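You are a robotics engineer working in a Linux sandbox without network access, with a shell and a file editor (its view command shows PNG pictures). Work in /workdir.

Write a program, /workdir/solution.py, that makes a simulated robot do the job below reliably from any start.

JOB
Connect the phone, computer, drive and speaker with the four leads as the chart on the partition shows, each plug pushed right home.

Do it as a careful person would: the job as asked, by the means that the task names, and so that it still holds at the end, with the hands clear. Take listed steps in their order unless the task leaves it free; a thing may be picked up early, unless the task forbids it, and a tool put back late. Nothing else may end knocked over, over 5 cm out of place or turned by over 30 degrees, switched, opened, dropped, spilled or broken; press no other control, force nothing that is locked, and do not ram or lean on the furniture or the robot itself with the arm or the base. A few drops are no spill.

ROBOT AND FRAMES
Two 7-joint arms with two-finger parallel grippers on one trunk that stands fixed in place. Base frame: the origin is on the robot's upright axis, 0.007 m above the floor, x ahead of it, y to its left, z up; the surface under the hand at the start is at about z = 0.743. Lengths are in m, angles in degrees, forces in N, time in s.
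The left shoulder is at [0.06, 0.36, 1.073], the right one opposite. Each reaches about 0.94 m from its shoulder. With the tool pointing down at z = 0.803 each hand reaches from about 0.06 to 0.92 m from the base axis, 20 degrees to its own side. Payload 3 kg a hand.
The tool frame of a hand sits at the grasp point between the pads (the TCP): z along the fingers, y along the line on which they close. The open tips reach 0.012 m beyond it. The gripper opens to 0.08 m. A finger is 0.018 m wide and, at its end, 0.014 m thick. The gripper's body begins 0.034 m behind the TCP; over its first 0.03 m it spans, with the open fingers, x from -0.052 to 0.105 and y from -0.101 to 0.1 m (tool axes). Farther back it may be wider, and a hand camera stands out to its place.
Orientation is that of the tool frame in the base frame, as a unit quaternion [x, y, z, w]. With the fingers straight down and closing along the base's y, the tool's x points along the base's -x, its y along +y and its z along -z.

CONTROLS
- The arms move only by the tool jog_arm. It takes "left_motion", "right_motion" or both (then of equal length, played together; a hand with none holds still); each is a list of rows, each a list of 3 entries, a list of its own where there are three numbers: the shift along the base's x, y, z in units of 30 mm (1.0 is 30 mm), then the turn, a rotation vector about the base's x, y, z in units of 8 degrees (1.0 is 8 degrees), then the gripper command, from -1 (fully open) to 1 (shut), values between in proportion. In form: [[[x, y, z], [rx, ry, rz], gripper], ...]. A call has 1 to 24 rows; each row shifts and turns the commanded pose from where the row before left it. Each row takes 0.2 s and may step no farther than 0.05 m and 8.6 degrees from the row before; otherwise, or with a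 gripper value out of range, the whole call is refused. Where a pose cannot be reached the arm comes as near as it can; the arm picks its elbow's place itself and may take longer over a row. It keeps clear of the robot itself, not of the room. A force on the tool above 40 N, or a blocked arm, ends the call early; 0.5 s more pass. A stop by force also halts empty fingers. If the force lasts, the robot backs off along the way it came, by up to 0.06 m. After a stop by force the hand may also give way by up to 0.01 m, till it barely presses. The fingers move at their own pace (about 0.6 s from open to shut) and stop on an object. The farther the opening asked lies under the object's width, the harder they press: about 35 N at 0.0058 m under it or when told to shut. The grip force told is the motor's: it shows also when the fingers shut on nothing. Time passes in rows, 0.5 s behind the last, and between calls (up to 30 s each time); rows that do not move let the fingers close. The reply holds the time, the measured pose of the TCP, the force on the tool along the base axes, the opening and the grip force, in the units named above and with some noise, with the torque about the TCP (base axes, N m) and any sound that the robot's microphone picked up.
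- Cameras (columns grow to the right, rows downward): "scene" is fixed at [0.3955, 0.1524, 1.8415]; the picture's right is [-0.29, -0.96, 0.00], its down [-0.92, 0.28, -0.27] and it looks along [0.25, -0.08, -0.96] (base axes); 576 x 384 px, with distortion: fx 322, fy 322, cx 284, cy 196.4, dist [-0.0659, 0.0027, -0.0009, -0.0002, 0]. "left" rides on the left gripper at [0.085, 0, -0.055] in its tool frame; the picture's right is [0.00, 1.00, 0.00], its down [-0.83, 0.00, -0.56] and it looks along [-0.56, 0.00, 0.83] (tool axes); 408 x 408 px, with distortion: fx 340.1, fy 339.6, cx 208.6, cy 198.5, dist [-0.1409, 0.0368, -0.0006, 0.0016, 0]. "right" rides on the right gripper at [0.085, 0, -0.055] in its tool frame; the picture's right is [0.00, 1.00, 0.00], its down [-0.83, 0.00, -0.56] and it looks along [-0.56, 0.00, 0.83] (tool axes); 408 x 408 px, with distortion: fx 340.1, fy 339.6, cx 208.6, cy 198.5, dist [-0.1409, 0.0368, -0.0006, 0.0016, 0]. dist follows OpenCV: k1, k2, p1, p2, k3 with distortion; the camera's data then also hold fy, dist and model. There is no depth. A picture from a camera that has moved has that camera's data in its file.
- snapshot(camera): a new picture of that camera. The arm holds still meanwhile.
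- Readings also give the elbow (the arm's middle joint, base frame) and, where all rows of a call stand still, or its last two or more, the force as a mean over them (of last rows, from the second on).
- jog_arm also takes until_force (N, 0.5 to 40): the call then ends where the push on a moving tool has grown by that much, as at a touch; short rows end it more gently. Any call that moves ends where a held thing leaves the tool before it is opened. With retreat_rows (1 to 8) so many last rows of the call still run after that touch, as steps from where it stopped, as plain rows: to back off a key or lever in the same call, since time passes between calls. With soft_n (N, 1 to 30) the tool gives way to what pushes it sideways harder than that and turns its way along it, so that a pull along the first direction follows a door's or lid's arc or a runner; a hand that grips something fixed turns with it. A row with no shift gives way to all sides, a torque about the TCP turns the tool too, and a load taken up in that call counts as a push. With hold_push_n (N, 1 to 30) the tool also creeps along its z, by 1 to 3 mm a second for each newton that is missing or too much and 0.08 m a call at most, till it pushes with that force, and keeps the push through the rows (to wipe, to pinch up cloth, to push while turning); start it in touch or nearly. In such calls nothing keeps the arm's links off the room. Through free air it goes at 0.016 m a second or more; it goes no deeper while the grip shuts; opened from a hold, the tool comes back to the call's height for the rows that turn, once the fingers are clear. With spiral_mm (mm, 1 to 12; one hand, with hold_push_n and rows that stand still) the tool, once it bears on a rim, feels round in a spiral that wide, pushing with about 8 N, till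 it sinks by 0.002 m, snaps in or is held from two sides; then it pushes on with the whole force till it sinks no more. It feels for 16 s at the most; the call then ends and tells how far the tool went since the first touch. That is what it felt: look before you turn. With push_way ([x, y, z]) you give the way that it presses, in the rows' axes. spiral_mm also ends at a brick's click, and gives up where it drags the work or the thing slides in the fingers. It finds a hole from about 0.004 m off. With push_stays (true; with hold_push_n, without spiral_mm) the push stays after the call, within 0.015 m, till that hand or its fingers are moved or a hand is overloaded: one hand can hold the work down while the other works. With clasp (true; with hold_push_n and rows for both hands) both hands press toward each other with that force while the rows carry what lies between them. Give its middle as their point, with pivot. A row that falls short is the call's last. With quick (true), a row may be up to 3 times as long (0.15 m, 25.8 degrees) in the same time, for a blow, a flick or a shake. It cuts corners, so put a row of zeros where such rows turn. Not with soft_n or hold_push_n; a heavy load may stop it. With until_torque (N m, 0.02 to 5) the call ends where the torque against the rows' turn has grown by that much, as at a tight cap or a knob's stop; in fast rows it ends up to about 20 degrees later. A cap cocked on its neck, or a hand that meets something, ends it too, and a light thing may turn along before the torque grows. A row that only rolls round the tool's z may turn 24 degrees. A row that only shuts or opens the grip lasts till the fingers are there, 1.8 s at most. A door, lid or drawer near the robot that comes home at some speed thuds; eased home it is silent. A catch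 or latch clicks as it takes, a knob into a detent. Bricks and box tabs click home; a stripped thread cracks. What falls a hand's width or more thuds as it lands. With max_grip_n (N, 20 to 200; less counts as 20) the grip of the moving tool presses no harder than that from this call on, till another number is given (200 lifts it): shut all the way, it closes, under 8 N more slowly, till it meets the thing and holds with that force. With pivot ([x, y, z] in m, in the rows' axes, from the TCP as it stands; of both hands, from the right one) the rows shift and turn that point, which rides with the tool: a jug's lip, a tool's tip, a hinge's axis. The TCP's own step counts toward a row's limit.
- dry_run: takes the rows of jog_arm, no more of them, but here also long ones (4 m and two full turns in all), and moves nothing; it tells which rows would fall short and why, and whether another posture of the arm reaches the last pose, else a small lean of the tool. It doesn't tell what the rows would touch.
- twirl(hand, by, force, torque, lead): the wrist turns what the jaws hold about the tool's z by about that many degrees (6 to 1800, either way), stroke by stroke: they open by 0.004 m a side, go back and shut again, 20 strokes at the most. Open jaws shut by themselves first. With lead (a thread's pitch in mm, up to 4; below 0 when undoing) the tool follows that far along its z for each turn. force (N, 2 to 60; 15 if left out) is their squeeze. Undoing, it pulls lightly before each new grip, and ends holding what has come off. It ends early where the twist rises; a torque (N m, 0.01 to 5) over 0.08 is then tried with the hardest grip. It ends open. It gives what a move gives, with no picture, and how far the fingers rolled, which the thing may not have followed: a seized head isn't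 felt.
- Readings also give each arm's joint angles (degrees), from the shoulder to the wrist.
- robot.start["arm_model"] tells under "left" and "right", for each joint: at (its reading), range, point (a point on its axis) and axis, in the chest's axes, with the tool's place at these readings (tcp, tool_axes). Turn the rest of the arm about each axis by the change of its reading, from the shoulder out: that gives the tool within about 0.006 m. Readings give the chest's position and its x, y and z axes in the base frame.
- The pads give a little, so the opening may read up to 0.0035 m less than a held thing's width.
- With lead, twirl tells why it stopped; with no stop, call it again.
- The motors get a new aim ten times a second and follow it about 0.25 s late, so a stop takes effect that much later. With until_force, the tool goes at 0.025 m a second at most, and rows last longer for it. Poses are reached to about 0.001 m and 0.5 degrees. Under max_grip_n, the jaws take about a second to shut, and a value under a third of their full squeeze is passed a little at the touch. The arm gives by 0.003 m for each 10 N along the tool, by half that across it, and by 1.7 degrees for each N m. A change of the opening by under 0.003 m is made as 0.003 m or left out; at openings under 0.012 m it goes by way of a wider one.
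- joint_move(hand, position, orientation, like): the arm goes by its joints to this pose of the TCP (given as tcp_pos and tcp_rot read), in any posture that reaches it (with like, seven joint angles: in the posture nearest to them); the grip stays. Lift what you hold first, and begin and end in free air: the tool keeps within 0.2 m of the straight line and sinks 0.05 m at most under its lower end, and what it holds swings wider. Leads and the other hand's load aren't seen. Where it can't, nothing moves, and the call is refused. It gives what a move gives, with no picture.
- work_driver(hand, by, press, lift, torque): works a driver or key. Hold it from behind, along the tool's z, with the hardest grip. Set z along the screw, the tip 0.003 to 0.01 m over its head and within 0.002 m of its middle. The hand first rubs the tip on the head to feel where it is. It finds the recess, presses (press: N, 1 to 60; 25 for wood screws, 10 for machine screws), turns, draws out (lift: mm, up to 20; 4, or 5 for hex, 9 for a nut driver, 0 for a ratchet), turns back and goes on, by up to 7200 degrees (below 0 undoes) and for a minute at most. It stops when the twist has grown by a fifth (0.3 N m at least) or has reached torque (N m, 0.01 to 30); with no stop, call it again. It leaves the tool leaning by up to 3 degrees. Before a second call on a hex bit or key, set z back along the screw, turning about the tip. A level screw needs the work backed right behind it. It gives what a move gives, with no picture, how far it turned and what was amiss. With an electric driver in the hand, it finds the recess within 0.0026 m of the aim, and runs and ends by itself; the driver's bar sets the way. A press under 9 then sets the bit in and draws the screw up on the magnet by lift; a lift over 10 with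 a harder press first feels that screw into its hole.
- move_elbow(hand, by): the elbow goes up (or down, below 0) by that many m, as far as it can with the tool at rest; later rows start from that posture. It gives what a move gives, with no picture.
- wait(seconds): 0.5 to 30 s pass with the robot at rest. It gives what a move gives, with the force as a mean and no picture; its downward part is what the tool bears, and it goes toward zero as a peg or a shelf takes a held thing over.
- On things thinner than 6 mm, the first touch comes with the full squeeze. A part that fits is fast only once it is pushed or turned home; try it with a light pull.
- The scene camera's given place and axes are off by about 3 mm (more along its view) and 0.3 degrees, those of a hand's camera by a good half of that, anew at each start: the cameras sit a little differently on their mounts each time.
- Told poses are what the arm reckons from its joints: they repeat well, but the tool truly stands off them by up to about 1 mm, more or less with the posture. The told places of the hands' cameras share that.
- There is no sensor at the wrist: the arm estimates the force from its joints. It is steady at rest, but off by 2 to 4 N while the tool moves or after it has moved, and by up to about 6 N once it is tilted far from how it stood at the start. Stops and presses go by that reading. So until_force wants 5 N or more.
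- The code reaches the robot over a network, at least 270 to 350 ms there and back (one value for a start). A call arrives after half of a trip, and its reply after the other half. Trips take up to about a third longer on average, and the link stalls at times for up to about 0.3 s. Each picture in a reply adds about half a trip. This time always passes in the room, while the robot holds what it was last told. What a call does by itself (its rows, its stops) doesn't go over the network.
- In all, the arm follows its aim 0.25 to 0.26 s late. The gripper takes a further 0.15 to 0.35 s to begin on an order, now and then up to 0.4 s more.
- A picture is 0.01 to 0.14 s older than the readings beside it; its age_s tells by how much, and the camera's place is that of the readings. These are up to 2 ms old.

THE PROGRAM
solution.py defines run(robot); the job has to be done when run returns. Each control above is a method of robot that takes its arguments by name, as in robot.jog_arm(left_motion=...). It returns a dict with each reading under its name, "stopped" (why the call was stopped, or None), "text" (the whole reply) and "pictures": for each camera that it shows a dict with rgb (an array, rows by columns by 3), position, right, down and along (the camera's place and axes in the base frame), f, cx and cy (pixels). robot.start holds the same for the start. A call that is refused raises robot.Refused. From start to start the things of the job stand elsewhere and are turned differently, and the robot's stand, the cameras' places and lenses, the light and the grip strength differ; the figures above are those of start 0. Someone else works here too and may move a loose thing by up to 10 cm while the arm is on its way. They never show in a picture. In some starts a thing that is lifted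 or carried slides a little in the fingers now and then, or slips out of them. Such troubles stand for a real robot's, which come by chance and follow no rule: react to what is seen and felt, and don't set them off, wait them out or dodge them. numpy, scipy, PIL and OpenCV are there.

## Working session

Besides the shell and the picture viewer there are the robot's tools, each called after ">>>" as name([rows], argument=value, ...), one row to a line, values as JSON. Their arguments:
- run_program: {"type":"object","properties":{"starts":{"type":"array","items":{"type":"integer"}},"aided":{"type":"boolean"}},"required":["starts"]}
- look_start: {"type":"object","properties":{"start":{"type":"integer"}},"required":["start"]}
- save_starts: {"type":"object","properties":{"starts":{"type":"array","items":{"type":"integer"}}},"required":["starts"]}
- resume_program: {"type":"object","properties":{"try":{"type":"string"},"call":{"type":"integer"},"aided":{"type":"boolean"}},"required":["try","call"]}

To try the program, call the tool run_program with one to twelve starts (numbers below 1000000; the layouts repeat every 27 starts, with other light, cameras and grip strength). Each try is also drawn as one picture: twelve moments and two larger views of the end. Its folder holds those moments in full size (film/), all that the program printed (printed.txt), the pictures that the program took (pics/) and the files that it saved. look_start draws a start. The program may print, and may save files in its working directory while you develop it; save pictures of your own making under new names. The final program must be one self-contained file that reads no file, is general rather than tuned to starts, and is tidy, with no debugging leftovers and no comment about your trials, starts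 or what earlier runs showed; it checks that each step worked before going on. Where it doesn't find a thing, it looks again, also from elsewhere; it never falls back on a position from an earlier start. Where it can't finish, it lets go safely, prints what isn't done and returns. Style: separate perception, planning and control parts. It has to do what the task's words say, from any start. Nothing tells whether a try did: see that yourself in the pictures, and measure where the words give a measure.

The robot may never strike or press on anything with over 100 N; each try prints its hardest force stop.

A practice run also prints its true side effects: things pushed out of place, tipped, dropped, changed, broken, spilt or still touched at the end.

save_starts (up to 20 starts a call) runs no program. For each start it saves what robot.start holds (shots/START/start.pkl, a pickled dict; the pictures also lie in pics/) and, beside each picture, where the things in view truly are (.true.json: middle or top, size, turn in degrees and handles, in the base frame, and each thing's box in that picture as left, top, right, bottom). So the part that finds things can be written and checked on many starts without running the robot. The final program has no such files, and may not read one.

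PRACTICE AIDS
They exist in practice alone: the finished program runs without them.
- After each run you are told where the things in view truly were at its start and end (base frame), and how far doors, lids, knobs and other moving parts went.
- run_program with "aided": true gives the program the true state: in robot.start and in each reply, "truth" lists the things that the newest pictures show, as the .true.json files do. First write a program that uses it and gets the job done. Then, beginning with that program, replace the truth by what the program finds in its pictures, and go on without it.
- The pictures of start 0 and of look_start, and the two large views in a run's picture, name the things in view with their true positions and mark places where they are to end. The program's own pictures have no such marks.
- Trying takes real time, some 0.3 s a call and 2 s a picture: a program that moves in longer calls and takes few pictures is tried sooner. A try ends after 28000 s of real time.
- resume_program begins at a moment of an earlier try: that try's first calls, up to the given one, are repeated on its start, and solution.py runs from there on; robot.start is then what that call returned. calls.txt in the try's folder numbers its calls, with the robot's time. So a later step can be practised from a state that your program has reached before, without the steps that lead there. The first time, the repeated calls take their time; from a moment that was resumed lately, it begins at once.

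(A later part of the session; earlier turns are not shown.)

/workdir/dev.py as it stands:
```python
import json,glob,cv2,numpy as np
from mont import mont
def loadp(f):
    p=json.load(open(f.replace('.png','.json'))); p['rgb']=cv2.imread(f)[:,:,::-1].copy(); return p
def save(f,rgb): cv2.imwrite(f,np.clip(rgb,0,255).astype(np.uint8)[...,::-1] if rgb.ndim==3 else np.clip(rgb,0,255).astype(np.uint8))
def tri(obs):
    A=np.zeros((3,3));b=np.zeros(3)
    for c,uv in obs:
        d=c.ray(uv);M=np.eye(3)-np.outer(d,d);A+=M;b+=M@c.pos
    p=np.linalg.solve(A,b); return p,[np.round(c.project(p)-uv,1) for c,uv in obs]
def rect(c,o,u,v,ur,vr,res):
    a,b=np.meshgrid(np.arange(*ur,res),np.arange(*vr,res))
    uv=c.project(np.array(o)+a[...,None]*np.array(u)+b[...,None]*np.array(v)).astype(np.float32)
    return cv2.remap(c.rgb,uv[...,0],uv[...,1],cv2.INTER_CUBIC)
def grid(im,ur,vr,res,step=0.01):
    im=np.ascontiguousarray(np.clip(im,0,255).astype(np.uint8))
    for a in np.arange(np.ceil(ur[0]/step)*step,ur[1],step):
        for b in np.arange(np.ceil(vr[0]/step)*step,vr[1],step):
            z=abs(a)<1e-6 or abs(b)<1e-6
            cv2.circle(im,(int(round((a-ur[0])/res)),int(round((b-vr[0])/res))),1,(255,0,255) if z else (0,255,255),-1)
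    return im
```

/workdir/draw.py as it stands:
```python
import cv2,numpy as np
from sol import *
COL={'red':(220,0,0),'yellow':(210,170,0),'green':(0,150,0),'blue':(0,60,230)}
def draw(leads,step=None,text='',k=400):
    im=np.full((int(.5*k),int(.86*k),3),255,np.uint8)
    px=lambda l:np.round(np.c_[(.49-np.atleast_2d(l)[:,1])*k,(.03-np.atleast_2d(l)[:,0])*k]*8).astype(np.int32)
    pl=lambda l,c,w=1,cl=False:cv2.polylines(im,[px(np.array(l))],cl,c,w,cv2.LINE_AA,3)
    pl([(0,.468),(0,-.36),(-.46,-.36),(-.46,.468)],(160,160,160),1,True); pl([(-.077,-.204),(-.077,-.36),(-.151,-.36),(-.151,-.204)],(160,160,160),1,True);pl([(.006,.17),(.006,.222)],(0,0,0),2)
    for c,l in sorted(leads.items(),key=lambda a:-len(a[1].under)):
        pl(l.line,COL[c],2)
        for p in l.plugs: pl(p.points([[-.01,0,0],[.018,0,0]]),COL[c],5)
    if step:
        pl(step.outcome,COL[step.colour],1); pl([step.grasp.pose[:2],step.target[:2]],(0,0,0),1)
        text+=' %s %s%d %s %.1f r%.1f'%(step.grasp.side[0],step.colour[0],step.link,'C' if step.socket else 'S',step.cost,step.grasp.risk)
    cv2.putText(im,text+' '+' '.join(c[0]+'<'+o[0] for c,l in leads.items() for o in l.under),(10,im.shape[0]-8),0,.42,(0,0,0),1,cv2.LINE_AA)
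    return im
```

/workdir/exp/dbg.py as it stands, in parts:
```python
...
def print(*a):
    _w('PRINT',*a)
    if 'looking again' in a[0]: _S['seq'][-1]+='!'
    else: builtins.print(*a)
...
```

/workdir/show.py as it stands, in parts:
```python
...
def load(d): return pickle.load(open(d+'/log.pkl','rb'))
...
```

```bash
cd /workdir && cat src/e_arms.py src/f_job.py; cat exp/dbg.py; cat show.py
```

```text
# ======================================================================================
# Control
# ======================================================================================


class Setback(Exception):
    """A step did not work out."""


class Arms:
    """Both arms, moved and read in a chosen frame."""

    def __init__(self, robot):
        self.robot, self.reply, self.frame = robot, robot.start, Frame()
        self.grips = {side: -1.0 for side in SIDES}
        self.sounds = set()
        self.mounts = {side: find_mount(robot.start["pictures"][side], self.opening(side)) for side in SIDES}

    def opening(self, side):
        return self.reply[f"{side}_grip_width"]

    def force(self, side):
        return np.array(self.reply[f"{side}_contact_force"]) @ self.frame.axes

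    def shoulder(self, side):
        start = self.robot.start
        return self.frame.from_base(np.add(start["chest position"], start["arm_model"][side]["point"][0]))

    def pose(self, side):
        place = self.frame.from_base(self.reply[f"{side}_tcp_pos"])
        angles = tool_angles(self.frame.axes.T @ Rotation.from_quat(self.reply[f"{side}_tcp_rot"]).as_matrix())
        angles[0] = wrist_yaw(side, self.shoulder(side), place, angles[0])
        return np.r_[place, angles]

    def view(self, side, picture):
        return View(picture, self.frame, self.mounts[side], self.opening(side))

    def look(self, side):
        return self.view(side, self.robot.snapshot(camera=side)["pictures"][side])

    def rows(self, side, path, step):
        poses = [self.pose(side)]
        for target in np.atleast_2d(path):
            change = target - poses[-1]
            count = int(max(norm(change[:3]) / step, norm(change[3:]) / 7)) + 1
            poses += list(np.linspace(poses[-1], target, count + 1)[1:])
        poses = np.array(poses)
        turned = Rotation.from_matrix(self.frame.axes @ tool_axes(poses[:, 3:]))
        shifts = np.diff(poses[:, :3], axis=0) @ self.frame.axes.T / 0.03
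        turns = (turned[1:] * turned[:-1].inv()).as_rotvec(degrees=True) / 8
        return [[shift, rotation, self.grips[side]] for shift, rotation in zip(shifts.tolist(), turns.tolist())]

    def still(self, side):
        return [[0, 0, 0], [0, 0, 0], self.grips[side]]

    def jog(self, rows, **options):
        """Play the rows of one or both hands; False if that was stopped."""
        count = max(map(len, rows.values()))
        rows = {side: own + [self.still(side)] * (count - len(own)) for side, own in rows.items()}
        for first in range(0, count, 24):
            motions = {f"{side}_motion": own[first:first + 24] for side, own in rows.items()}
            self.reply = self.robot.jog_arm(**motions, **options)
            self.sounds.update(re.findall(r"\w+", str(self.reply.get("heard", ""))))
            if self.reply["stopped"]:
                return False
        return True

    def move(self, side, path, step=0.045, **options):
        return self.jog({side: self.rows(side, path, step)}, **options)

    def move_both(self, paths):
        return self.jog({side: self.rows(side, path, 0.045) for side, path in paths.items()})

    def shift(self, side, by, step=0.045, **options):
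        return self.move(side, moved(self.pose(side), by), step, **options)

    def ask_opening(self, side, opening):
        """The opening that the fingers go to with the next move."""
        self.grips[side] = float(np.clip(1 - 2 * opening / FULL_OPENING, -1, 1))

    def grip(self, side, opening):
        self.ask_opening(side, opening)
        self.jog({side: [self.still(side)]})
        return self.opening(side)


class Job:
    def __init__(self, robot):
        self.arms = Arms(robot)
        self.wiring = {}
        self.home = set()       # the sockets whose plugs were felt to go home
        self.history = []       # the steps taken, and whether they worked
        self.cartridges = np.zeros((0, 5))

    # ---- looking ---------------------------------------------------------------------

    def look_from(self, poses):
        for side in poses:
            self.arms.ask_opening(side, FULL_OPENING)
        self.arms.move_both(poses)
        return [self.arms.look(side) for side in poses]

    def find_desk(self):
        arms = self.arms
        views = [arms.view(side, arms.robot.start["pictures"][side]) for side in SIDES]
        for ahead, aside in ((0.72, 0.1), (0.64, 0.0), (0.80, 0.2), (0.72, -0.1), (0.72, 0.25)):
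            frame = find_row(views, DESK_HEIGHT)
            if frame:
                arms.frame = frame
                frame = refine_row(self.look_from({side: looking_at((0, y, SOCKET_HEIGHT), 0.24, 0, 8)
                                                   for side, y in zip(SIDES, (0.29, -0.04))}), frame)
            arms.frame = frame or Frame()
            if frame:
                return
            views = self.look_from({side: looking_at((ahead, aside + 0.17 * sign, DESK_HEIGHT), 0.38, 0, 0)
                                    for side, sign in SIDES.items()})
        raise Setback("the sockets weren't found")

    def study_chart(self):
        for (distance, y), side in product(((0.55, -0.02), (0.50, 0.03), (0.62, -0.07)), ("right", "left")):
            target = np.array([CHART_X, y, 0.15])
            self.travel(side, looking_at(target, distance, heading_of(target - self.arms.shoulder(side)), 38))
            self.wiring = read_chart(self.arms.look(side)) or {}
            self.arms.move(side, self.rest(side))
            if self.wiring:
                return
        raise Setback("the chart couldn't be read")

    def hiding(self):
        return [box_corners(box) for box in self.cartridges[:1]]

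    def survey(self):
        """The leads as they lie now; one that isn't made out is looked for from other places."""
        leads = {}
        for x, y, distance, lean in ((-0.11, 0.10, 0.47, -15), (-0.16, 0.04, 0.45, -32), (-0.15, 0.17, 0.42, -5)):
            views = self.look_from({side: looking_at((x, y + 0.18 * sign, 0), distance, 0, lean)
                                    for side, sign in SIDES.items()})
            cartridges = find_cartridges(views[::-1])
            if len(cartridges) and not (leads and len(self.cartridges)):
                self.cartridges = cartridges
            for colour, sockets in self.wiring.items():
                if colour not in leads:
                    seated = [plug for socket in sockets if (plug := seated_plug(views, colour, socket))]
                    lead = find_lead(views, colour, sockets[0].kind, seated, self.hiding())
                    if lead:
                        leads[colour] = lead
                        self.home -= set(sockets) - {plug.socket for plug in seated}
            note("survey", views=views, leads=leads)
            if len(leads) == len(self.wiring):
                break
        mark_layers(views, leads)
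        return leads

    # ---- moving ----------------------------------------------------------------------

    def rest(self, side):
        return np.r_[self.arms.shoulder(side) + [0.30, -0.02 * SIDES[side], 0.05], 0, 0, 0]

    def travel(self, side, pose):
        """Take a hand to a pose in free air, and the other one out of its way."""
        other, = set(SIDES) - {side}
        above = np.r_[pose[:2], max(pose[2], 0.18), pose[3:]]
        self.arms.move_both({side: [above, pose], other: self.rest(other)})

    def ease(self, side, path, step=0.012, force=10):
        """Move slowly, giving up at a touch or where the hand doesn't get there."""
        if not self.arms.move(side, path, step, until_force=force):
            raise Setback("the hand met something or lost its hold")
        miss = self.arms.pose(side) - np.atleast_2d(path)[-1]
        if norm(miss[:3]) > 0.006 or norm(miss[3:]) > 5:
            raise Setback("the arm didn't reach")

    def grip_at(self, side, pose, width, boxes):
        """Feel down to the pose, or to the desk under it, and take hold of a thing of that width."""
        arms = self.arms
        if clearance(pose[None], arms.opening(side), boxes)[0] < -0.002:
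            raise Setback("there is no room for the hand")
        self.ease(side, np.r_[pose[:2], max(arms.pose(side)[2] - 0.01, pose[2] + 0.02), pose[3:]])
        if arms.move(side, moved(pose, (0, 0, 0.007)), 0.006, until_force=8):
            arms.move(side, moved(pose, (0, 0, -0.004)), 0.0015, until_force=6)
        note("down", side=side, pose=pose)
        if arms.pose(side)[2] > pose[2] + 0.006:
            raise Setback("the fingers didn't get down")
        arms.shift(side, (0, 0, 0.0004))
        if not -0.0025 < arms.grip(side, 0) - width < 0.0008:
            raise Setback("the fingers hold something else")

    def take_plug(self, step, boxes):
        """Look closely at a plug and grip it; gives its pose against the hand's."""
        arms, grasp, side, kind = self.arms, step.grasp, step.grasp.side, step.plug.kind
        views = [arms.look(side)]
        found = find_plugs(views[0], step.colour, kind, step.plug.pose, self.hiding())
        found = [sighting for sighting in found if abs(wrap(sighting[1].pose[3] - step.plug.pose[3])) < 25]
        if not found:
            raise Setback("the plug is no longer there")
        plug = max(found, key=lambda sighting: sighting[0])[1]

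        def grasp_pose(plug):
            pose = carried(grasp.pose, step.plug.pose, plug.pose)
            pose[3] = grasp.pose[3] + wrap(pose[3] - grasp.pose[3])
            return pose

        arms.move(side, moved(grasp_pose(plug), (0, 0, 0.05)), 0.02)
        views.append(arms.look(side))
        plug, overlap = locate_plug(views, plug, self.hiding())
        note("located", side=side, plug=plug, overlap=overlap, views=views)
        if overlap < 0.65:
            raise Setback("the plug isn't made out")
        if step.socket and (abs(plug.pose[4]) > 35 or abs(plug.pose[5]) > 20):
            raise Setback("the plug lies askew")
        level = np.r_[plug.pose[:2], max(plug.pose[2] - 0.005, kind.height / 2), plug.pose[3], 0, 0]
        level[5] = np.clip(plug.pose[5], -12, 4) * (abs(plug.pose[5]) > 4)
        width = kind.width if abs(plug.pose[4]) < 55 else kind.height
        self.grip_at(side, grasp_pose(replace(plug, pose=level)), width, boxes)
        return carried(plug.pose, arms.pose(side), ORIGIN) * [1, 0, 1, 0, 0, 1]

    def take_cable(self, step, boxes):
        arms, side, pose = self.arms, step.grasp.side, step.grasp.pose
        arms.move(side, moved(pose, (0, 0, 0.05)), 0.02)
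        tip = pose[:3] + TIP * tool_axes(pose[3:])[:, 2]
        offset = locate_cable(arms.look(side), step.colour, tip, pose[3])
        if offset is None:
            raise Setback("the cable is no longer there")
        self.grip_at(side, moved(pose, offset), self.wiring[step.colour][0].kind.cable, boxes)

    def carry(self, step, target, planner):
        arms, side = self.arms, step.grasp.side
        start, width = arms.pose(side), arms.opening(side)
        height = planner.carry_height(step.colour, start, target, width)
        self.ease(side, [np.r_[pose[:2], height, pose[3:]] for pose in (start, target)])
        if arms.opening(side) < width - 0.0015:
            raise Setback("the lead slipped from the fingers")

    def let_go(self, side):
        self.arms.grip(side, max(self.arms.opening(side) + 0.010, 0.016))
        self.arms.shift(side, (0, 0, 0.03), 0.008)
        self.arms.shift(side, (0, 0, max(0.15 - self.arms.pose(side)[2], 0)))

    def lay_down(self, side, boxes):
        """Lower what the hand holds as far as there is room, and leave it there."""
        arms = self.arms
        if arms.grips[side] == 1 and arms.opening(side) > 0.0015:
            pose = arms.pose(side)
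            while pose[2] > TIP + 0.004 and clearance(pose[None], arms.opening(side) + 0.012, boxes)[0] > 0.003:
                pose[2] -= 0.001
            arms.move(side, pose, 0.004, until_force=6)
            self.let_go(side)
        else:
            arms.shift(side, (0, 0, max(0.15 - arms.pose(side)[2], 0)), 0.02)

    # ---- plugging in -----------------------------------------------------------------

    def seen_hold(self, view, side, plug, hold):
        hand = self.arms.pose(side)
        seen, overlap = fit_plug([view], replace(plug, pose=carried(hold, ORIGIN, hand)), (0.002, 0.001, 0.002, 0, 0, 6))
        note("hold", side=side, hold=hold, seen=carried(seen.pose, hand, ORIGIN), overlap=overlap, plug=seen, views=[view])
        if overlap < 0.65:
            raise Setback("the plug sits badly in the fingers")
        return carried(seen.pose, hand, ORIGIN)

    def plug_in(self, step, hold, planner):
        arms, side, socket = self.arms, step.grasp.side, step.socket
        mouth = np.array([0, socket.y, SOCKET_HEIGHT])

        def hand_with_nose_at(x, y=0, z=0):
            return carried(ORIGIN, hold, moved(ORIGIN, mouth + (x - socket.kind.nose - BODY / 2, y, z)))

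        first_seen = self.seen_hold(arms.look(side), side, step.plug, hold)
        self.carry(step, hand_with_nose_at(-STAND_OFF), planner)
        self.ease(side, hand_with_nose_at(-STAND_OFF))
        view = arms.look(side)
        seen = self.seen_hold(view, side, step.plug, first_seen)
        hold = hold + (seen - first_seen) * [1, 0, 1, 0, 0, 1]
        if not -LEAN - 14 < hold[5] < -LEAN + 8:
            raise Setback("the plug has turned in the fingers")
        held = replace(step.plug, pose=carried(seen, ORIGIN, arms.pose(side)))
        place, match = locate_socket(view, socket, 0.004, view.fingers | view.covered_by([held.points(plug_hull(socket.kind))]))
        note("socket", off=place - mouth, match=match)
        for y, z in ((0, 0), (0, 0.002), (0, -0.002), (0.002, 0), (-0.002, 0), (0, 0.004), (0, -0.004)):
            self.ease(side, hand_with_nose_at(-0.007, y, z))
            self.ease(side, hand_with_nose_at(-0.005, y, z))
            arms.sounds.clear()
            arms.shift(side, (0.005 + socket.kind.nose + 0.003, 0, 0), 0.0015, until_force=14)
            depth = arms.pose(side)[0] - hand_with_nose_at(0)[0]
            note("probe", side=side, depth=depth, y=y, z=z)
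            if depth > 0.003:
                if self.push_home(side, socket, hand_with_nose_at(socket.kind.nose)):
                    return
                break
            arms.shift(side, (-0.008 - depth, 0, 0), 0.004)
        arms.move(side, hand_with_nose_at(-0.06), 0.004, until_force=32)
        raise Setback("the plug didn't go in")

    def push_home(self, side, socket, home):
        """Push a plug that has entered its socket until it stops; leave it there if it is home."""
        arms = self.arms
        for force in (22, 33):
            arms.shift(side, (home[0] - arms.pose(side)[0] + 0.013, 0, 0), 0.001, until_force=force)
            note("push", side=side, short=home[0] - arms.pose(side)[0])
            if "snap" in arms.sounds:
                break
        if "snap" not in arms.sounds and home[0] - arms.pose(side)[0] > 0.0015:
            return False
        self.home.add(socket)
        self.let_go(side)
        return True

    # ---- the whole job ---------------------------------------------------------------

    def take_step(self, step, planner):
        side, pose = step.grasp.side, step.grasp.pose
        self.arms.ask_opening(side, step.grasp.opening)
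        self.travel(side, np.r_[pose[:2], 0.13, pose[3], 0, -8])
        try:
            hold = self.take_plug(step, planner.boxes) if step.plug else self.take_cable(step, planner.boxes)
            if step.socket:
                self.plug_in(step, hold, planner)
            else:
                self.carry(step, step.target, planner)
                self.lay_down(side, planner.boxes)
            return True
        except Setback as setback:
            print(f"{step.colour} lead: {setback}; looking again")
            note("setback", side=side)
            self.lay_down(side, planner.boxes)
            return False

    def connect_all(self):
        while len(self.history) < MOST_STEPS:
            leads = self.survey()
            planner = Planner(leads, self.wiring, np.vstack([FIXTURES, self.cartridges]),
                              {side: self.arms.shoulder(side) for side in SIDES}, self.history)
            step = planner.next_step()
            note("plan", planner=planner, step=step)
            if step is None:
                return
            self.history.append((step, self.take_step(step, planner)))


def run(robot):
    job = Job(robot)
    note("job", job=job)
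    try:
        job.find_desk()
        job.study_chart()
        job.connect_all()
    except Setback as setback:
        print(f"Stopped: {setback}")
    for colour, sockets in job.wiring.items():
        for socket in set(sockets) - job.home:
            print(f"Not done: the {colour} lead isn't in {socket.name}")


import pickle,time,builtins
np.set_printoptions(suppress=True,precision=1,linewidth=250)
_S={'log':[],'f':None,'seq':[]}
def mm(p): return np.asarray(p)*([1000]*3+[1]*3)[:len(p)]
def _w(*a):
    if _S['f'] is None: _S['f']=open('log.txt','w')
    builtins.print(*a,file=_S['f'],flush=True)
def print(*a):
    _w('PRINT',*a)
    if 'looking again' in a[0]: _S['seq'][-1]+='!'
    else: builtins.print(*a)
def _plug(p): return p and (p.colour,p.pose,p.socket and p.socket.name)
def _leads(L): return {c:([_plug(p) for p in l.plugs],l.line,set(l.under)) for c,l in L.items()}
def _truth(p):
    F=_S['job'].arms.frame; T=[t for t in _S.get('truth') or [] if t['name']==p.colour+' plug']
    if not T: return ''
    t=min(T,key=lambda t:norm(F.from_base(t['centre'])-p.pose[:3]))
    e=(p.points([{'red':-.0005,'green':.002}.get(p.colour,.0015),0,0])-F.from_base(t['centre']))@axes_of((p.pose[3],0,0))
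    return f"ERR {e*1000} {wrap(p.pose[3]-t['yaw']-90+F.yaw):.1f} tilt {t['tilt']}"
def note(tag,**k):
    if tag=='job':
        _S['job']=k['job']; A=k['job'].arms
        def look(side):
            r=A.robot.snapshot(camera=side); _S['truth']=r.get('truth'); _S['n']=_S.get('n',0)+1
            v=A.view(side,r['pictures'][side]); v.n=_S['n']; v.truth=r.get('truth'); return v
        A.look=look; return
    J=_S['job']; A=J.arms; rec={'tag':tag,'frame':(A.frame.origin,A.frame.yaw),'step':len(J.history),'t':A.reply['time_s']}; s=k.get('side')
    if 'views' in k: rec['views']=[({a:b for a,b in v.picture.items() if a!='rgb'},v.n,v.mount,v.opening,v.truth) for v in k['views']]
    if 'plug' in k: rec['plug']=_plug(k['plug'])
    if s: rec['hand']=A.pose(s)
    rec.update({a:b for a,b in k.items() if isinstance(b,(int,float,str,np.ndarray))})
    pics=[v.n for v in k.get('views',[])]
    if tag=='survey':
        rec['leads']=_leads(k['leads'])
        if len(k['leads'])<4: _w('  survey',pics,'only',list(k['leads']))
        _S['pics']=pics
    elif tag=='plan':
        P,st=k['planner'],k['step']; rec['leads']=_leads(P.leads); rec['ink']=J.cartridges; rec['shoulders']=P.shoulders
        if st:
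            rec['plan']=(st.colour,st.link,(st.grasp.side,st.grasp.pose,st.grasp.opening,st.grasp.risk),st.target,st.socket and st.socket.name,st.cost,st.outcome)
            _w(f"#{len(J.history)} t={A.reply['time_s']:.0f} {_S['pics']} {st.grasp.side} {st.colour}{st.link} -> {st.socket.name if st.socket else mm(st.target).round()} grasp {mm(st.grasp.pose).round()} risk {st.grasp.risk:.2f} cost {st.cost:.2f}")
            _S['seq'].append(st.colour[0].upper() if st.socket else st.colour[0]+('' if st.plug else '~'))
    elif tag=='located': _w('  located',pics,mm(k['plug'].pose),'%.2f'%k['overlap'],_truth(k['plug']))
    elif tag=='hold': _w('  hold',pics,mm(k['hold'])[[0,2,5]],'seen',mm(k['seen'])[[0,1,2,5]],'%.2f'%k['overlap'],'w',A.opening(s),_truth(k['plug']))
    elif tag=='down': _w('  down',mm(A.pose(s)-k['pose'])[:3],bool(A.reply['stopped']),'J',np.round(A.reply[s+'_joint angles']),'elbow %.2f'%A.frame.from_base(A.reply[s+'_elbow'])[1])
    elif tag=='setback': _w('  at',mm(A.pose(s)),A.force(s),A.opening(s),A.reply['stopped'],A.reply[s+'_joint angles'])
    else: _w('  '+tag,pics or '',{a:(np.round(np.asarray(b)*1000,1).tolist() if not isinstance(b,str) else b) for a,b in k.items() if a not in('side','views','plug')},*([A.force(s),A.sounds or '',bool(A.reply['stopped'])] if s else []))
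    _S['log'].append(rec)
_run=run
def run(robot):
    t=time.time()
    try: _run(robot)
    finally:
        pickle.dump(_S['log'],open('log.pkl','wb')); builtins.print(' '.join(_S['seq']),'real %.0f cpu %.0f'%(time.time()-t,time.process_time()))
import pickle,sys,glob
from draw import *
from dev import save,mont
SN={s.name:s for s in SOCKETS};K={'red':USB,'yellow':LAN,'blue':LAN,'green':JACK}
def plug(p): return Plug(p[0],K[p[0]],p[1],SN.get(p[2]))
def leads(L): return {c:Lead([plug(p) for p in l[0]],l[1],l[2]) for c,l in L.items()}
def step(p): return Step(p[0],p[1],None,Grasp(*p[2]),p[3],SN.get(p[4]),p[5],p[6])
def load(d): return pickle.load(open(d+'/log.pkl','rb'))
def files(d): return sorted(glob.glob(d+'/pics/*.png'),key=lambda f:int(f.split('/')[-1].split('_')[0]))[2:]
def pic(d,n): return cv2.imread(files(d)[n])[:,:,::-1].copy()
def views(d,r): return [View({**p,'rgb':pic(d,n)},Frame(*r['frame']),m,o) for p,n,m,o,_ in r['views']]
if __name__=='__main__':
    d='runs/'+sys.argv[1]
    if len(sys.argv)>2:
        ims=[pic(d,int(n)) for n in sys.argv[2:]]
        for i,n in zip(ims,sys.argv[2:]): cv2.putText(i,n,(5,20),0,.6,(255,255,255),2)
        save('tmp/m.png',mont(ims,min(4,len(ims))))
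    else: save('tmp/p.png',mont([draw(leads(r['leads']),step(r['plan']) if 'plan' in r else None,str(r['step'])) for r in load(d) if r['tag']=='plan'],5))
```

```bash
cd /workdir && cat runs/012_start25/log.txt | cut -c1-220; nproc; python3 show.py 012_start2 56 61 45 51 21 22 35 36
```

```text
#0 t=13 [4, 5] right red9 -> [-194.   55.   12.  101.    0.    0.] grasp [-73. -15.  12.  26.   0.   0.] risk 0.07 cost 10.72
  down [0.2 0.5 0. ] True J [ 26.  57.  13.  80. -16.  45.  14.] elbow -0.26
#1 t=49 [7, 8] left blue15 -> computer LAN grasp [-71.  65.  17. -72.   7.  10.] risk 0.08 cost 9.20
  located [9, 10] [-68.5  62.4   5.3 -73.4   0.8   6. ] 0.91 ERR [ 0.1 -0.1 -0.5] -1.3 tilt 90
  down [0.7 0.3 0.7] True J [  3.  40.  15. 118. -12.   9. -44.] elbow 0.27
  hold [11] [  1.1 -12.3  -8. ] seen [  3.9   0.7 -12.7 -13.6] 0.70 w 0.0132 ERR [ 3.5  0.1 -1.2] -1.0 tilt 90
  hold [12] [  3.9 -12.7 -13.6] seen [  3.9   0.9 -11.9 -13.3] 0.95 w 0.0132 ERR [ 2.6  0.1 -1.1] -0.0 tilt 84
  socket  {'off': [0.0, 1.2, -0.3], 'match': 915.2}
  probe  {'depth': 3.9, 'y': 0, 'z': 0} [-2.  -2.3  0.5]  True
  push  {'short': 8.9} [-1.6 -2.2  0.5]  True
  push  {'short': -2.3} [-33.4   3.7   5.8] {'snap'} False
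#2 t=98 [13, 14] left red0 -> [-107.   14.   12.  -50.    0.    0.] grasp [-107.  -66.   12.  -50.    0.    0.] risk 0.00 cost 9.08
  located [15, 16] [-105.1  -65.7    3.2  -50.2   -0.9   11.3] 0.92 ERR [-0.4 -0.  -1.9] -0.1 tilt 90
  down [ 0.5 -0.1  0.6] True J [ 29.  44.   3. 103.  -2.  28. -14.] elbow 0.17
#3 t=132 [17, 18] left red0 -> computer USB grasp [-83. 287.  13.  40.   0.  10.] risk 0.00 cost 8.69
  located [19, 20] [-79.3 290.4   5.2  39.5  -0.2   1.2] 0.93 ERR [-1.1  0.4  0.1] 0.6 tilt 88
  down [-0.6 -0.3  0.1] True J [ 18.  34. -16. 128.   6.  12.  44.] elbow 0.25
  hold [21] [ 2.1 -8.9 -8.8] seen [  3.7   0.8  -9.7 -14.4] 0.94 w 0.0163 ERR [ 1.4  0.5 -0.3] 0.6 tilt 88
  hold [22] [  3.7  -9.7 -14.4] seen [  4.6   0.4  -9.7 -13.5] 0.92 w 0.0163 ERR [ 2.6  0.6 -1.4] -0.1 tilt 87
  socket  {'off': [0.0, 1.3, -0.1], 'match': 897.3}
  probe  {'depth': 4.5, 'y': 0, 'z': 0} [-0.1 -0.3  0.8]  True
  push  {'short': -0.5} [-0.1 -0.2 -0.3] {'snap'} True
#4 t=180 [23, 24] left red15 -> drive USB grasp [-117.    5.   13.  -19.    0.   10.] risk 0.00 cost 6.46
  located [25, 26] [-112.2    5.2    4.4  -19.6   -0.4    2.5] 0.93 ERR [-0.6  0.1 -0.6] 0.5 tilt 90
  down [-0.  -0.4 -0.1] True J [ 28.  38.  -1. 118.  -7.  14.  18.] elbow 0.19
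  hold [27] [ 1.3 -9.3 -7.7] seen [  3.8   0.5 -10.9 -10.5] 0.92 w 0.0163 ERR [ 2.8  0.8 -1.8] 0.5 tilt 90
  hold [28] [  3.8 -10.9 -10.5] seen [  4.4   0.7 -11.1 -11.4] 0.92 w 0.0163 ERR [ 2.9  0.1 -2.2] 0.1 tilt 88
  socket  {'off': [0.0, 1.4, -0.2], 'match': 694.4}
  probe  {'depth': 6.4, 'y': 0, 'z': 0} [ 1.7 -1.2 -1.3]  True
  push  {'short': -0.4} [-4.2  0.8  0. ] {'snap'} True
#5 t=226 [29, 30] left green0 -> speaker IN grasp [-133. -124.   13.  -52.    0.   10.] risk 0.01 cost 5.19
  located [31, 32] [-131.2 -123.6    7.1  -51.7    0.     0.4] 0.91 ERR [-0.9  0.1  2. ] -0.6 tilt 90
  down [-0.2  0.6  0.1] True J [ 32.  45.   5. 104.  -4.  21.  -9.] elbow 0.15
  hold [33] [ 2.4 -6.9 -9.7] seen [  2.4   0.6  -7.9 -11.4] 0.88 w 0.009 ERR [-1.4  0.2  1. ] -0.1 tilt 90
  hold [34] [  2.4  -7.9 -11.4] seen [  3.8   0.8  -8.8 -11.3] 0.82 w 0.009 ERR [-0.2  0.3  0.6] 0.1 tilt 90
  socket  {'off': [0.0, 0.3, -0.3], 'match': 916.9}
  probe  {'depth': 11.8, 'y': 0, 'z': 0} [ 2.5 -3.1  1. ]  True
  push  {'short': -0.4} [-0.8 -0.9  1.5] {'snap'} True
#6 t=271 [35, 36] right green15 -> computer OUT grasp [-186.  130.   13.   96.    0.   10.] risk 0.00 cost 4.25
  located [37, 38] [-186.2  135.3    5.3   95.8    0.     5. ] 0.92 ERR [-0.6 -0.4  0.5] -0.1 tilt 90
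  down [-0.5  0.1  0.8] True J [ 20.  61.  35.  86. -32.  35. -37.] elbow -0.26
  hold [39] [ 1.3 -9.3 -9.2] seen [  2.5  -0.9  -9.3 -15.6] 0.93 w 0.009 ERR [ 0.7 -0.1  0.6] -0.3 tilt 90
  hold [40] [  2.5  -9.3 -15.6] seen [  2.5  -0.9  -9.3 -15.6] 0.00 w 0.009 ERR [ 0.8 -0.4  0.3] -1.1 tilt 85
PRINT green lead: the plug sits badly in the fingers; looking again
  at [-58.4   0.5  36.3  -0.2   0.2   9. ] [ 2.3  2.  -0.4] 0.009 None [31.5, 53.6, 6.5, 82.3, -16.0, 37.7, 43.2]
#7 t=313 [41, 42] left green15 -> computer OUT grasp [-61.  12.  13.  11.   0.  10.] risk 0.00 cost 4.12
  located [43, 44] [-58.1  15.1   5.5  11.6   0.    4.3] 0.91 ERR [-0.7  0.5  0.6] -0.3 tilt 88
  down [0.4 0.3 0.9] True J [ 43.  45. -18. 109.   8.  18.  40.] elbow 0.14
  hold [45] [ 1.2 -9.  -9.5] seen [  0.8   0.7  -7.8 -18.2] 0.84 w 0.0092 ERR [-1.7  0.3  1.4] -0.3 tilt 88
  hold [46] [  0.8  -7.8 -18.2] seen [  1.    0.8  -7.4 -17.5] 0.78 w 0.0092 ERR [-1.6  0.1  2. ] -0.3 tilt 84
  socket  {'off': [0.0, 1.3, -0.2], 'match': 910.7}
  probe  {'depth': -0.1, 'y': 0, 'z': 0} [-2.3 -1.1 -0.7]  True
  probe  {'depth': 0.7, 'y': 0, 'z': 2.0} [-0.9  0.3 -0.8]  True
  probe  {'depth': -0.2, 'y': 0, 'z': -2.0} [-0.8 -0.6 -1.4]  True
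  probe  {'depth': -0.3, 'y': 2.0, 'z': 0} [-1.6 -1.3  0.9]  True
  probe  {'depth': -0.1, 'y': -2.0, 'z': 0} [-0.9 -0.9 -1. ]  True
  probe  {'depth': 6.2, 'y': 0, 'z': 4.0} [-1.5 -0.7 -1.3]  True
  push  {'short': 7.3} [-0.4 -0.7 -3.4]  True
  push  {'short': -5.4} [-27.    6.    2.5] {'snap'} False
#8 t=387 [47, 48] left blue15 -> phone PC grasp [-110.  426.   15.   94.   -4.   10.] risk 0.03 cost 3.20
  located [49, 50] [-109.6  430.2    5.7   95.1   -0.2    3.5] 0.92 ERR [-0.2  1.2 -0.3] 1.2 tilt 90
  down [-0.5 -0.5 -0.1] True J [ 18.  36. -28. 130.  21.  15.  75.] elbow 0.26
  hold [51] [  1.8 -10.   -6.6] seen [  3.7   0.5 -10.5 -10.8] 0.93 w 0.0134 ERR [ 1.4  0.4 -0.6] 0.0 tilt 90
  hold [52] [  3.7 -10.5 -10.8] seen [  3.8   0.3 -10.2  -9.1] 0.95 w 0.0132 ERR [ 1.6  0.3 -0.1] -0.9 tilt 87
  socket  {'off': [0.0, 1.0, -0.1], 'match': 961.0}
  probe  {'depth': 2.2, 'y': 0, 'z': 0} [-0.6  0.2  2.9]  True
  probe  {'depth': 6.8, 'y': 0, 'z': 2.0} [-3.1 -0.4 -0.9]  True
  push  {'short': -0.4} [-1.3 -0.6 -3.2] {'snap'} True
#9 t=443 [53, 54] left yellow15 -> network B grasp [-181.  339.   13.   73.    0.   10.] risk 0.00 cost 2.17
  located [55, 56] [-179.4  342.9    6.1   72.8    0.1    4.2] 0.91 ERR [-0.6  0.8  0.2] -1.1 tilt 90
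  down [-0.2 -0.2  0.7] True J [ 19.  27. -23. 144. -25.   8. 100.] elbow 0.27
  hold [57] [  1.8  -8.4 -10. ] seen [  2.2   0.6  -8.8 -13. ] 0.82 w 0.0134 ERR [-0.8  1.1 -0.2] 0.1 tilt 90
  hold [58] [  2.2  -8.8 -13. ] seen [  2.4   0.9  -8.4 -15.2] 0.71 w 0.0134 ERR [-0.5  0.9  0.2] -0.3 tilt 86
  socket  {'off': [0.0, 1.4, -0.1], 'match': 910.8}
  probe  {'depth': 13.2, 'y': 0, 'z': 0} [-13.3  -0.8   3.7] {'snap'} False
  push  {'short': -0.4} [-4.7 -1.4  0.6] {'snap'} True
#10 t=486 [59, 60] left yellow15 -> phone LAN grasp [-251.   95.   13. -110.    0.   10.] risk 0.05 cost 1.26
  located [61, 62] [-251.9   91.9    6.  -110.4   -0.7    4.1] 0.92 ERR [-0.1 -0.1  0.1] 1.7 tilt 90
  down [ 0.2 -0.3  0.9] True J [-18.  31.  34. 145. -16.  10. -78.] elbow 0.33
  hold [63] [ 1.4 -9.2 -9.8] seen [  1.5   0.6  -9.7 -10.8] 0.82 w 0.0132 ERR [ 0.1  0.8 -0.3] 0.4 tilt 90
  hold [64] [  1.5  -9.7 -10.8] seen [  0.9   0.7 -10.5  -9. ] 0.83 w 0.0132 ERR [-0.7  0.3 -1.2] 0.4 tilt 86
  socket  {'off': [0.0, 0.9, -0.1], 'match': 951.4}
  probe  {'depth': 6.7, 'y': 0, 'z': 0} [-0.9 -0.8 -1.6]  True
  push  {'short': 6.1} [-1.6 -0.4 -1.2]  True
  push  {'short': -1.4} [-0.2 -0.4 -4.8] {'snap'} True
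2
```

View /workdir/tmp/m.png

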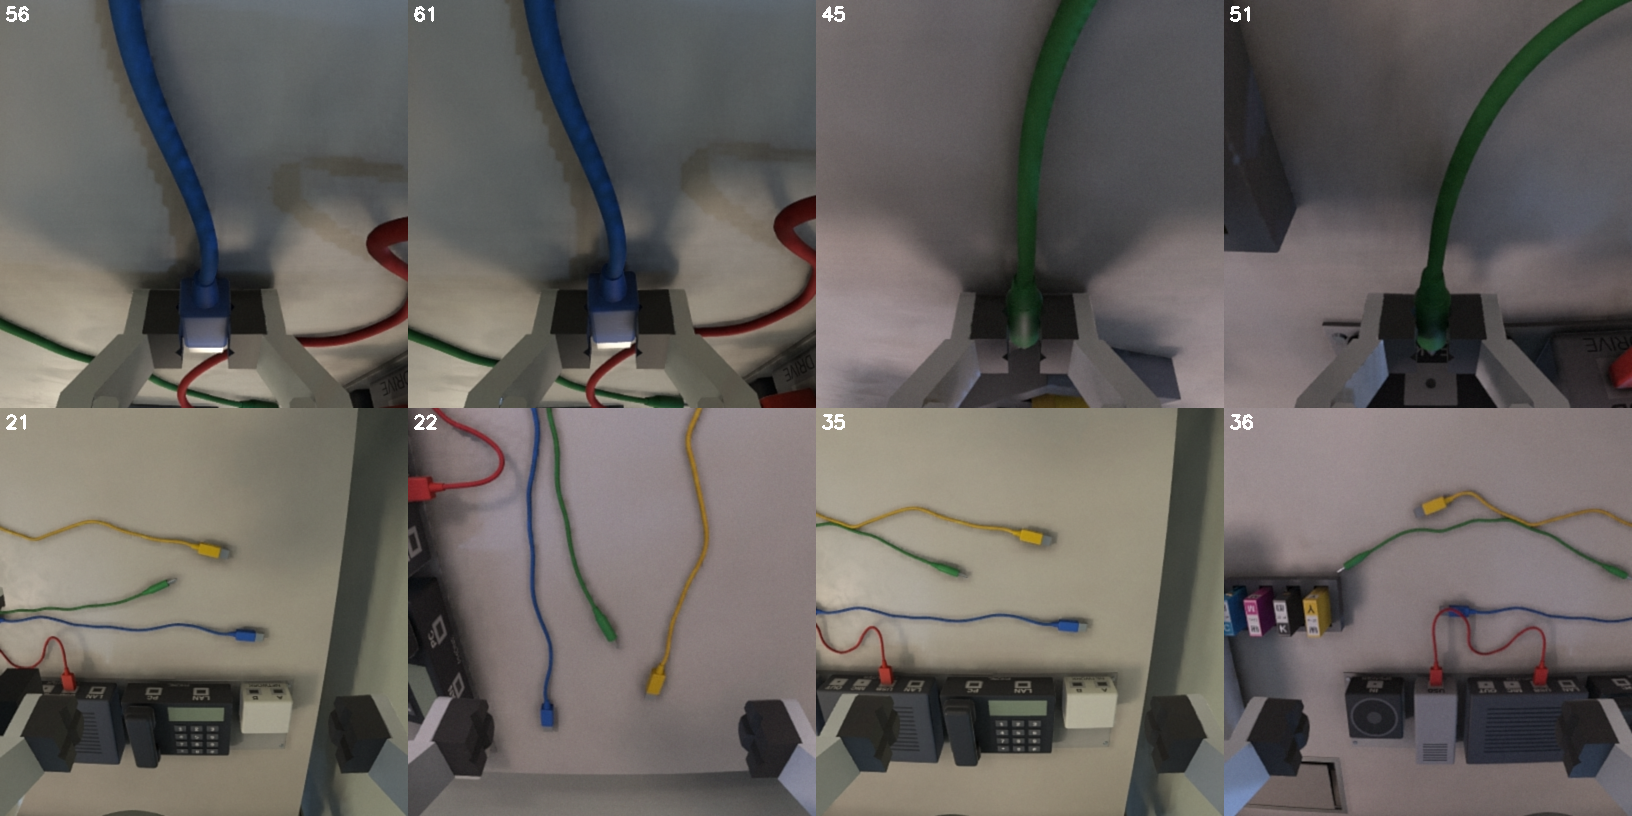

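```bash
cd /workdir && grep -n -A3 -B6 "survey \[21" runs/012_start2/log.txt | cut -c1-200; grep -n -B3 -A1 "blocked" runs/012_start2/log.txt | cut -c1-330; ls runs/012_start2/pics | sed -n 20,28p; head -3 runs/012_start2/calls.txt | cut -c1-250; grep -c . runs/012_start2/calls.txt; grep -v "^ *[0-9]* .*\(snapshot\)" runs/012_start2/calls.txt | sed -n 62,70p | cut -c1-250; grep "located" runs/012_start2/log.txt | cut -c1-120
```

```text
14-  down [ 0.8 -0.2  0.2] True J [ 16.  32.   5. 127. -14.  24. -42.] elbow 0.30
15-#2 t=116 [14, 15] left green13 -> [-207. -113.   12.  -36.    0.    0.] grasp [-173.  -93.   12. -111.    0.    0.] risk 0.00 cost 10.86
16-  down [-0.4 -0.2 -0.8] True J [ 20.  59.  31.  84. -37.  47. -52.] elbow 0.24
17-#3 t=151 [17, 18] right green0 -> [-155.  213.   12.  130.    0.    0.] grasp [-141.  174.   12.   55.    0.    0.] risk 0.00 cost 10.71
18-  located [19, 20] [-142.1  175.2    6.    54.5    0.     8.7] 0.90 ERR [-1.1 -2.2  1.9] -0.3 tilt 90
19-  down [-0.1 -0.3  0.1] True J [ 27.  60.  19.  77. -22.  43.   3.] elbow -0.17
20:  survey [21, 22] only []
21-  survey [23, 24] only []
22-#4 t=192 [25, 26] left green15 -> [-182. -165.   12.  -31.    0.    0.] grasp [-160. -149.   12. -106.    0.    0.] risk 0.03 cost 10.97
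23-  located [27, 28] [-160.1 -148.     6.3 -105.9    0.     3.5] 0.90 ERR [-2.2  0.7  2.1] -0.7 tilt 90
83-  located [85, 86] [-69.7 359.8   5.1  22.5  -0.7  10.6] 0.90 ERR [0.  1.7 0. ] 0.8 tilt 90
84-  down [ 0.1 -0.1  0.3] True J [-17.  47.  22. 104. -34.  32.  45.] elbow 0.44
85-PRINT blue lead: the hand met something or lost its hold; looking again
86:  at [-56.6 373.2  30.6   1.1   0.3   1.8] [ 1.3 -1.5  1. ] 0.0134 stopped in row 7 (left hand): the arm was blocked (forearm on something outside); the commanded pose is now the measured one [-19.8, 47.5, 24.9, 100.0, -30.9, 37.3, 18.7]
87-#17 t=615 [87, 88] left blue5 -> [-150.  343.   12.   79.    0.    0.] grasp [-150.  303.   12.   79.    0.    0.] risk 0.00 cost 9.19
016_left.png
024_left.json
024_left.png
028_left.json
028_left.png
051_left.json
051_left.png
052_right.json
052_right.png
1 3.4 s jog_arm
2 3.7 s snapshot
3 4.2 s snapshot
541
82 169.4 s jog_arm
83 170.8 s jog_arm
84 174.5 s jog_arm
85 176.2 s jog_arm
86 177.6 s jog_arm
87 179.2 s jog_arm
88 180.6 s jog_arm
89 183.4 s jog_arm
92 186.5 s jog_arm
  located [6, 7] [-59.1 281.8   4.6  96.9  -1.6   1.1] 0.93 ERR [0.1 0.7 0.2] 0.1 tilt 90
  located [12, 13] [-213.3  206.2    8.   109.6    1.2   18.3] 0.90 ERR [-1.9 -0.5  3.1] -0.1 tilt 90
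  located [19, 20] [-142.1  175.2    6.    54.5    0.     8.7] 0.90 ERR [-1.1 -2.2  1.9] -0.3 tilt 90
  located [27, 28] [-160.1 -148.     6.3 -105.9    0.     3.5] 0.90 ERR [-2.2  0.7  2.1] -0.7 tilt 90
  located [31, 32] [-111.2 -177.4    4.4  -90.8   -0.5    1.2] 0.93 ERR [ 0.3 -0.6  0. ] -0.5 tilt 90
  located [39, 40] [-83.3 341.2   5.7  85.6  -2.    6. ] 0.90 ERR [0.1 0.8 0.5] 0.9 tilt 90
  located [43, 44] [-175.1 -180.3    5.7  -59.5    0.     4.4] 0.91 ERR [-0.2 -0.7  1.5] -1.2 tilt 90
  located [48, 49] [-175.1 -181.2    4.8  -60.     0.     3.4] 0.91 ERR [ 1.  -0.3  0.6] -0.8 tilt 90
  located [54, 55] [-110.8    8.6    5.1  -83.4    0.7    4.6] 0.91 ERR [-1.1  0.2 -0.1] -1.1 tilt 90
  located [59, 60] [-110.     7.9    4.3  -83.8   -0.1    5.1] 0.90 ERR [-0.3  0.9 -0.9] -1.5 tilt 90
  located [64, 65] [-171.9  145.9    6.8   79.6    0.     8.5] 0.90 ERR [-2.2 -1.8  2.8] -0.2 tilt 90
  located [71, 72] [-72.8 317.4   4.3  29.8  -0.1  10. ] 0.90 ERR [ 0.7  1.6 -0.8] 1.0 tilt 90
  located [75, 76] [-122.3   42.     3.9  -68.     2.9    7.2] 0.91 ERR [-0.1  0.9 -1.2] -0.8 tilt 90
  located [80, 81] [-121.9   42.8    5.2  -68.     0.9    5.9] 0.91 ERR [-1.   0.6 -0. ] -0.7 tilt 90
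  located [85, 86] [-69.7 359.8   5.1  22.5  -0.7  10.6] 0.90 ERR [0.  1.7 0. ] 0.8 tilt 90
  located [92, 93] [-138.2   98.5    5.4  -75.7    1.     3.8] 0.90 ERR [-0.9  0.6  0.2] -0.5 tilt 90
  located [98, 99] [-83.  110.5   6.  -33.1  -1.8   2.9] 0.90 ERR [-0.8  1.8  0.7] -1.9 tilt 90
  located [104, 105] [-178.1   66.2    7.9  102.7    0.     2.9] 0.91 ERR [-2.7 -1.2  3.6] -1.0 tilt 90
  located [108, 109] [-104.7 -117.2    5.   -58.4    0.     4. ] 0.91 ERR [-0.1 -0.3  0.8] -1.1 tilt 90
  located [114, 115] [-172.3  138.4    6.1   89.9    0.     3.9] 0.91 ERR [-0.8 -1.8  1.9] -0.9 tilt 90
  located [120, 121] [-70.8 412.3   5.6  55.5   0.4   2. ] 0.91 ERR [0.2 1.  0.4] 1.8 tilt 90
  located [126, 127] [-207.1  289.1    6.5   75.3    0.3    2.3] 0.91 ERR [-0.8  0.9  1.3] -1.5 tilt 90
  located [132, 133] [-220.7   91.8    5.6  -78.3   -0.2    2.3] 0.91 ERR [-1.   0.8  0.3] 1.0 tilt 90
```

```bash
cd /workdir && cat offline.py draw.py; python3 - <<'E'
import pickle,numpy as np
s=pickle.load(open('shots/0/start.pkl','rb'))
print(s['arm_model']['left'])
E
```

```text
import pickle,sys,time,os
os.environ['OMP_NUM_THREADS']=os.environ['OPENBLAS_NUM_THREADS']='1'
from draw import *
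from dev import save,mont
from multiprocessing import Pool
S={s.name:s for s in SOCKETS}
W={'red':[S['computer USB'],S['drive USB']],'yellow':[S['network B'],S['phone LAN']],'green':[S['computer OUT'],S['speaker IN']],'blue':[S['phone PC'],S['computer LAN']]}
def sim(s):
    L,ink,sh=pickle.load(open('layouts.pkl','rb'))[s];H=[];ims=[];t=time.time();o=[]
    for n in range(24):
        P=Planner(L,W,np.vstack([FIXTURES,ink]),sh,H); st=P.next_step(); ims.append(draw(L,st,f'{s}.{n}'))
        if not st: break
        H.append((st,True)); c=st.colour; line=st.outcome.copy(); plugs=[]
        o.append((c[0].upper() if st.socket else c[0]+('' if st.plug else '~'))+('!' if st.grasp.risk>.9 else ''))
        for p,l in zip(L[c].plugs,(line,line[::-1])):
            plugs.append(p if p.socket else Plug.seated(c,st.socket) if p is st.plug and st.socket else replace(p,pose=np.r_[l[0,:2],p.pose[2],heading_of(l[0]-l[4]),0,0]))
        line[:,2]=np.maximum(.002,np.max([p.pose[2]*(.5+.5*np.cos(np.pi*np.clip(norm(line[:,:2]-p.pose[:2])/.16,0,1))) for p in plugs],0))
        L[c]=Lead(plugs,line,L[c].under)
        for k in L:
            if k==c: continue
            n_=crossings(line,L[k].line).sum()
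            if not n_: L[c].under.discard(k);L[k].under.discard(c)
            elif n_>(k in L[c].under): L[k].under.add(c)
    return s,ims,o,time.time()-t
if __name__=='__main__':
    R=Pool(2).map(sim,eval(sys.argv[1]),1)
    for s,ims,o,t in R: print(s,len(o),' '.join(o),'%.0fs'%t); save(f'tmp/off{s}.png',mont(ims,5))
    print(np.mean([len(r[2]) for r in R]))
import cv2,numpy as np
from sol import *
COL={'red':(220,0,0),'yellow':(210,170,0),'green':(0,150,0),'blue':(0,60,230)}
def draw(leads,step=None,text='',k=400):
    im=np.full((int(.5*k),int(.86*k),3),255,np.uint8)
    px=lambda l:np.round(np.c_[(.49-np.atleast_2d(l)[:,1])*k,(.03-np.atleast_2d(l)[:,0])*k]*8).astype(np.int32)
    pl=lambda l,c,w=1,cl=False:cv2.polylines(im,[px(np.array(l))],cl,c,w,cv2.LINE_AA,3)
    pl([(0,.468),(0,-.36),(-.46,-.36),(-.46,.468)],(160,160,160),1,True); pl([(-.077,-.204),(-.077,-.36),(-.151,-.36),(-.151,-.204)],(160,160,160),1,True);pl([(.006,.17),(.006,.222)],(0,0,0),2)
    for c,l in sorted(leads.items(),key=lambda a:-len(a[1].under)):
        pl(l.line,COL[c],2)
        for p in l.plugs: pl(p.points([[-.01,0,0],[.018,0,0]]),COL[c],5)
    if step:
        pl(step.outcome,COL[step.colour],1); pl([step.grasp.pose[:2],step.target[:2]],(0,0,0),1)
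        text+=' %s %s%d %s %.1f r%.1f'%(step.grasp.side[0],step.colour[0],step.link,'C' if step.socket else 'S',step.cost,step.grasp.risk)
    cv2.putText(im,text+' '+' '.join(c[0]+'<'+o[0] for c,l in leads.items() for o in l.under),(10,im.shape[0]-8),0,.42,(0,0,0),1,cv2.LINE_AA)
    return im
{'at': [3.95, -36.8, 2.73, 151.23, 1.74, 65.58, 5.39], 'range': [[-164.0, 164.0], [-99.0, 99.0], [-164.0, 164.0], [6.0, 174.0], [-164.0, 164.0], [-33.0, 179.0], [-209.0, 119.0]], 'point': [[0.06, 0.36, 0.0], [0.06, 0.36, 0.0], [-0.1288, 0.373, 0.253], [-0.0633, 0.3646, 0.3024], [0.3185, 0.3259, 0.2185], [0.3185, 0.3259, 0.2185], [0.406, 0.3177, 0.1114]], 'axis': [[0.0, 0.0, -1.0], [0.0688, 0.9976, 0.0], [0.5976, -0.0412, -0.8007], [0.1068, 0.9939, 0.0286], [-0.9063, 0.0855, 0.414], [0.0944, 0.9955, 0.0009], [0.0005, -0.001, 1.0]], 'slides': [False, False, False, False, False, False, False], 'tcp': [0.406, 0.3178, 0.0114], 'tool_axes': [[-1.0, 0.0005, 0.0005], [0.0005, 1.0, 0.001], [-0.0005, 0.001, -1.0]]}
```

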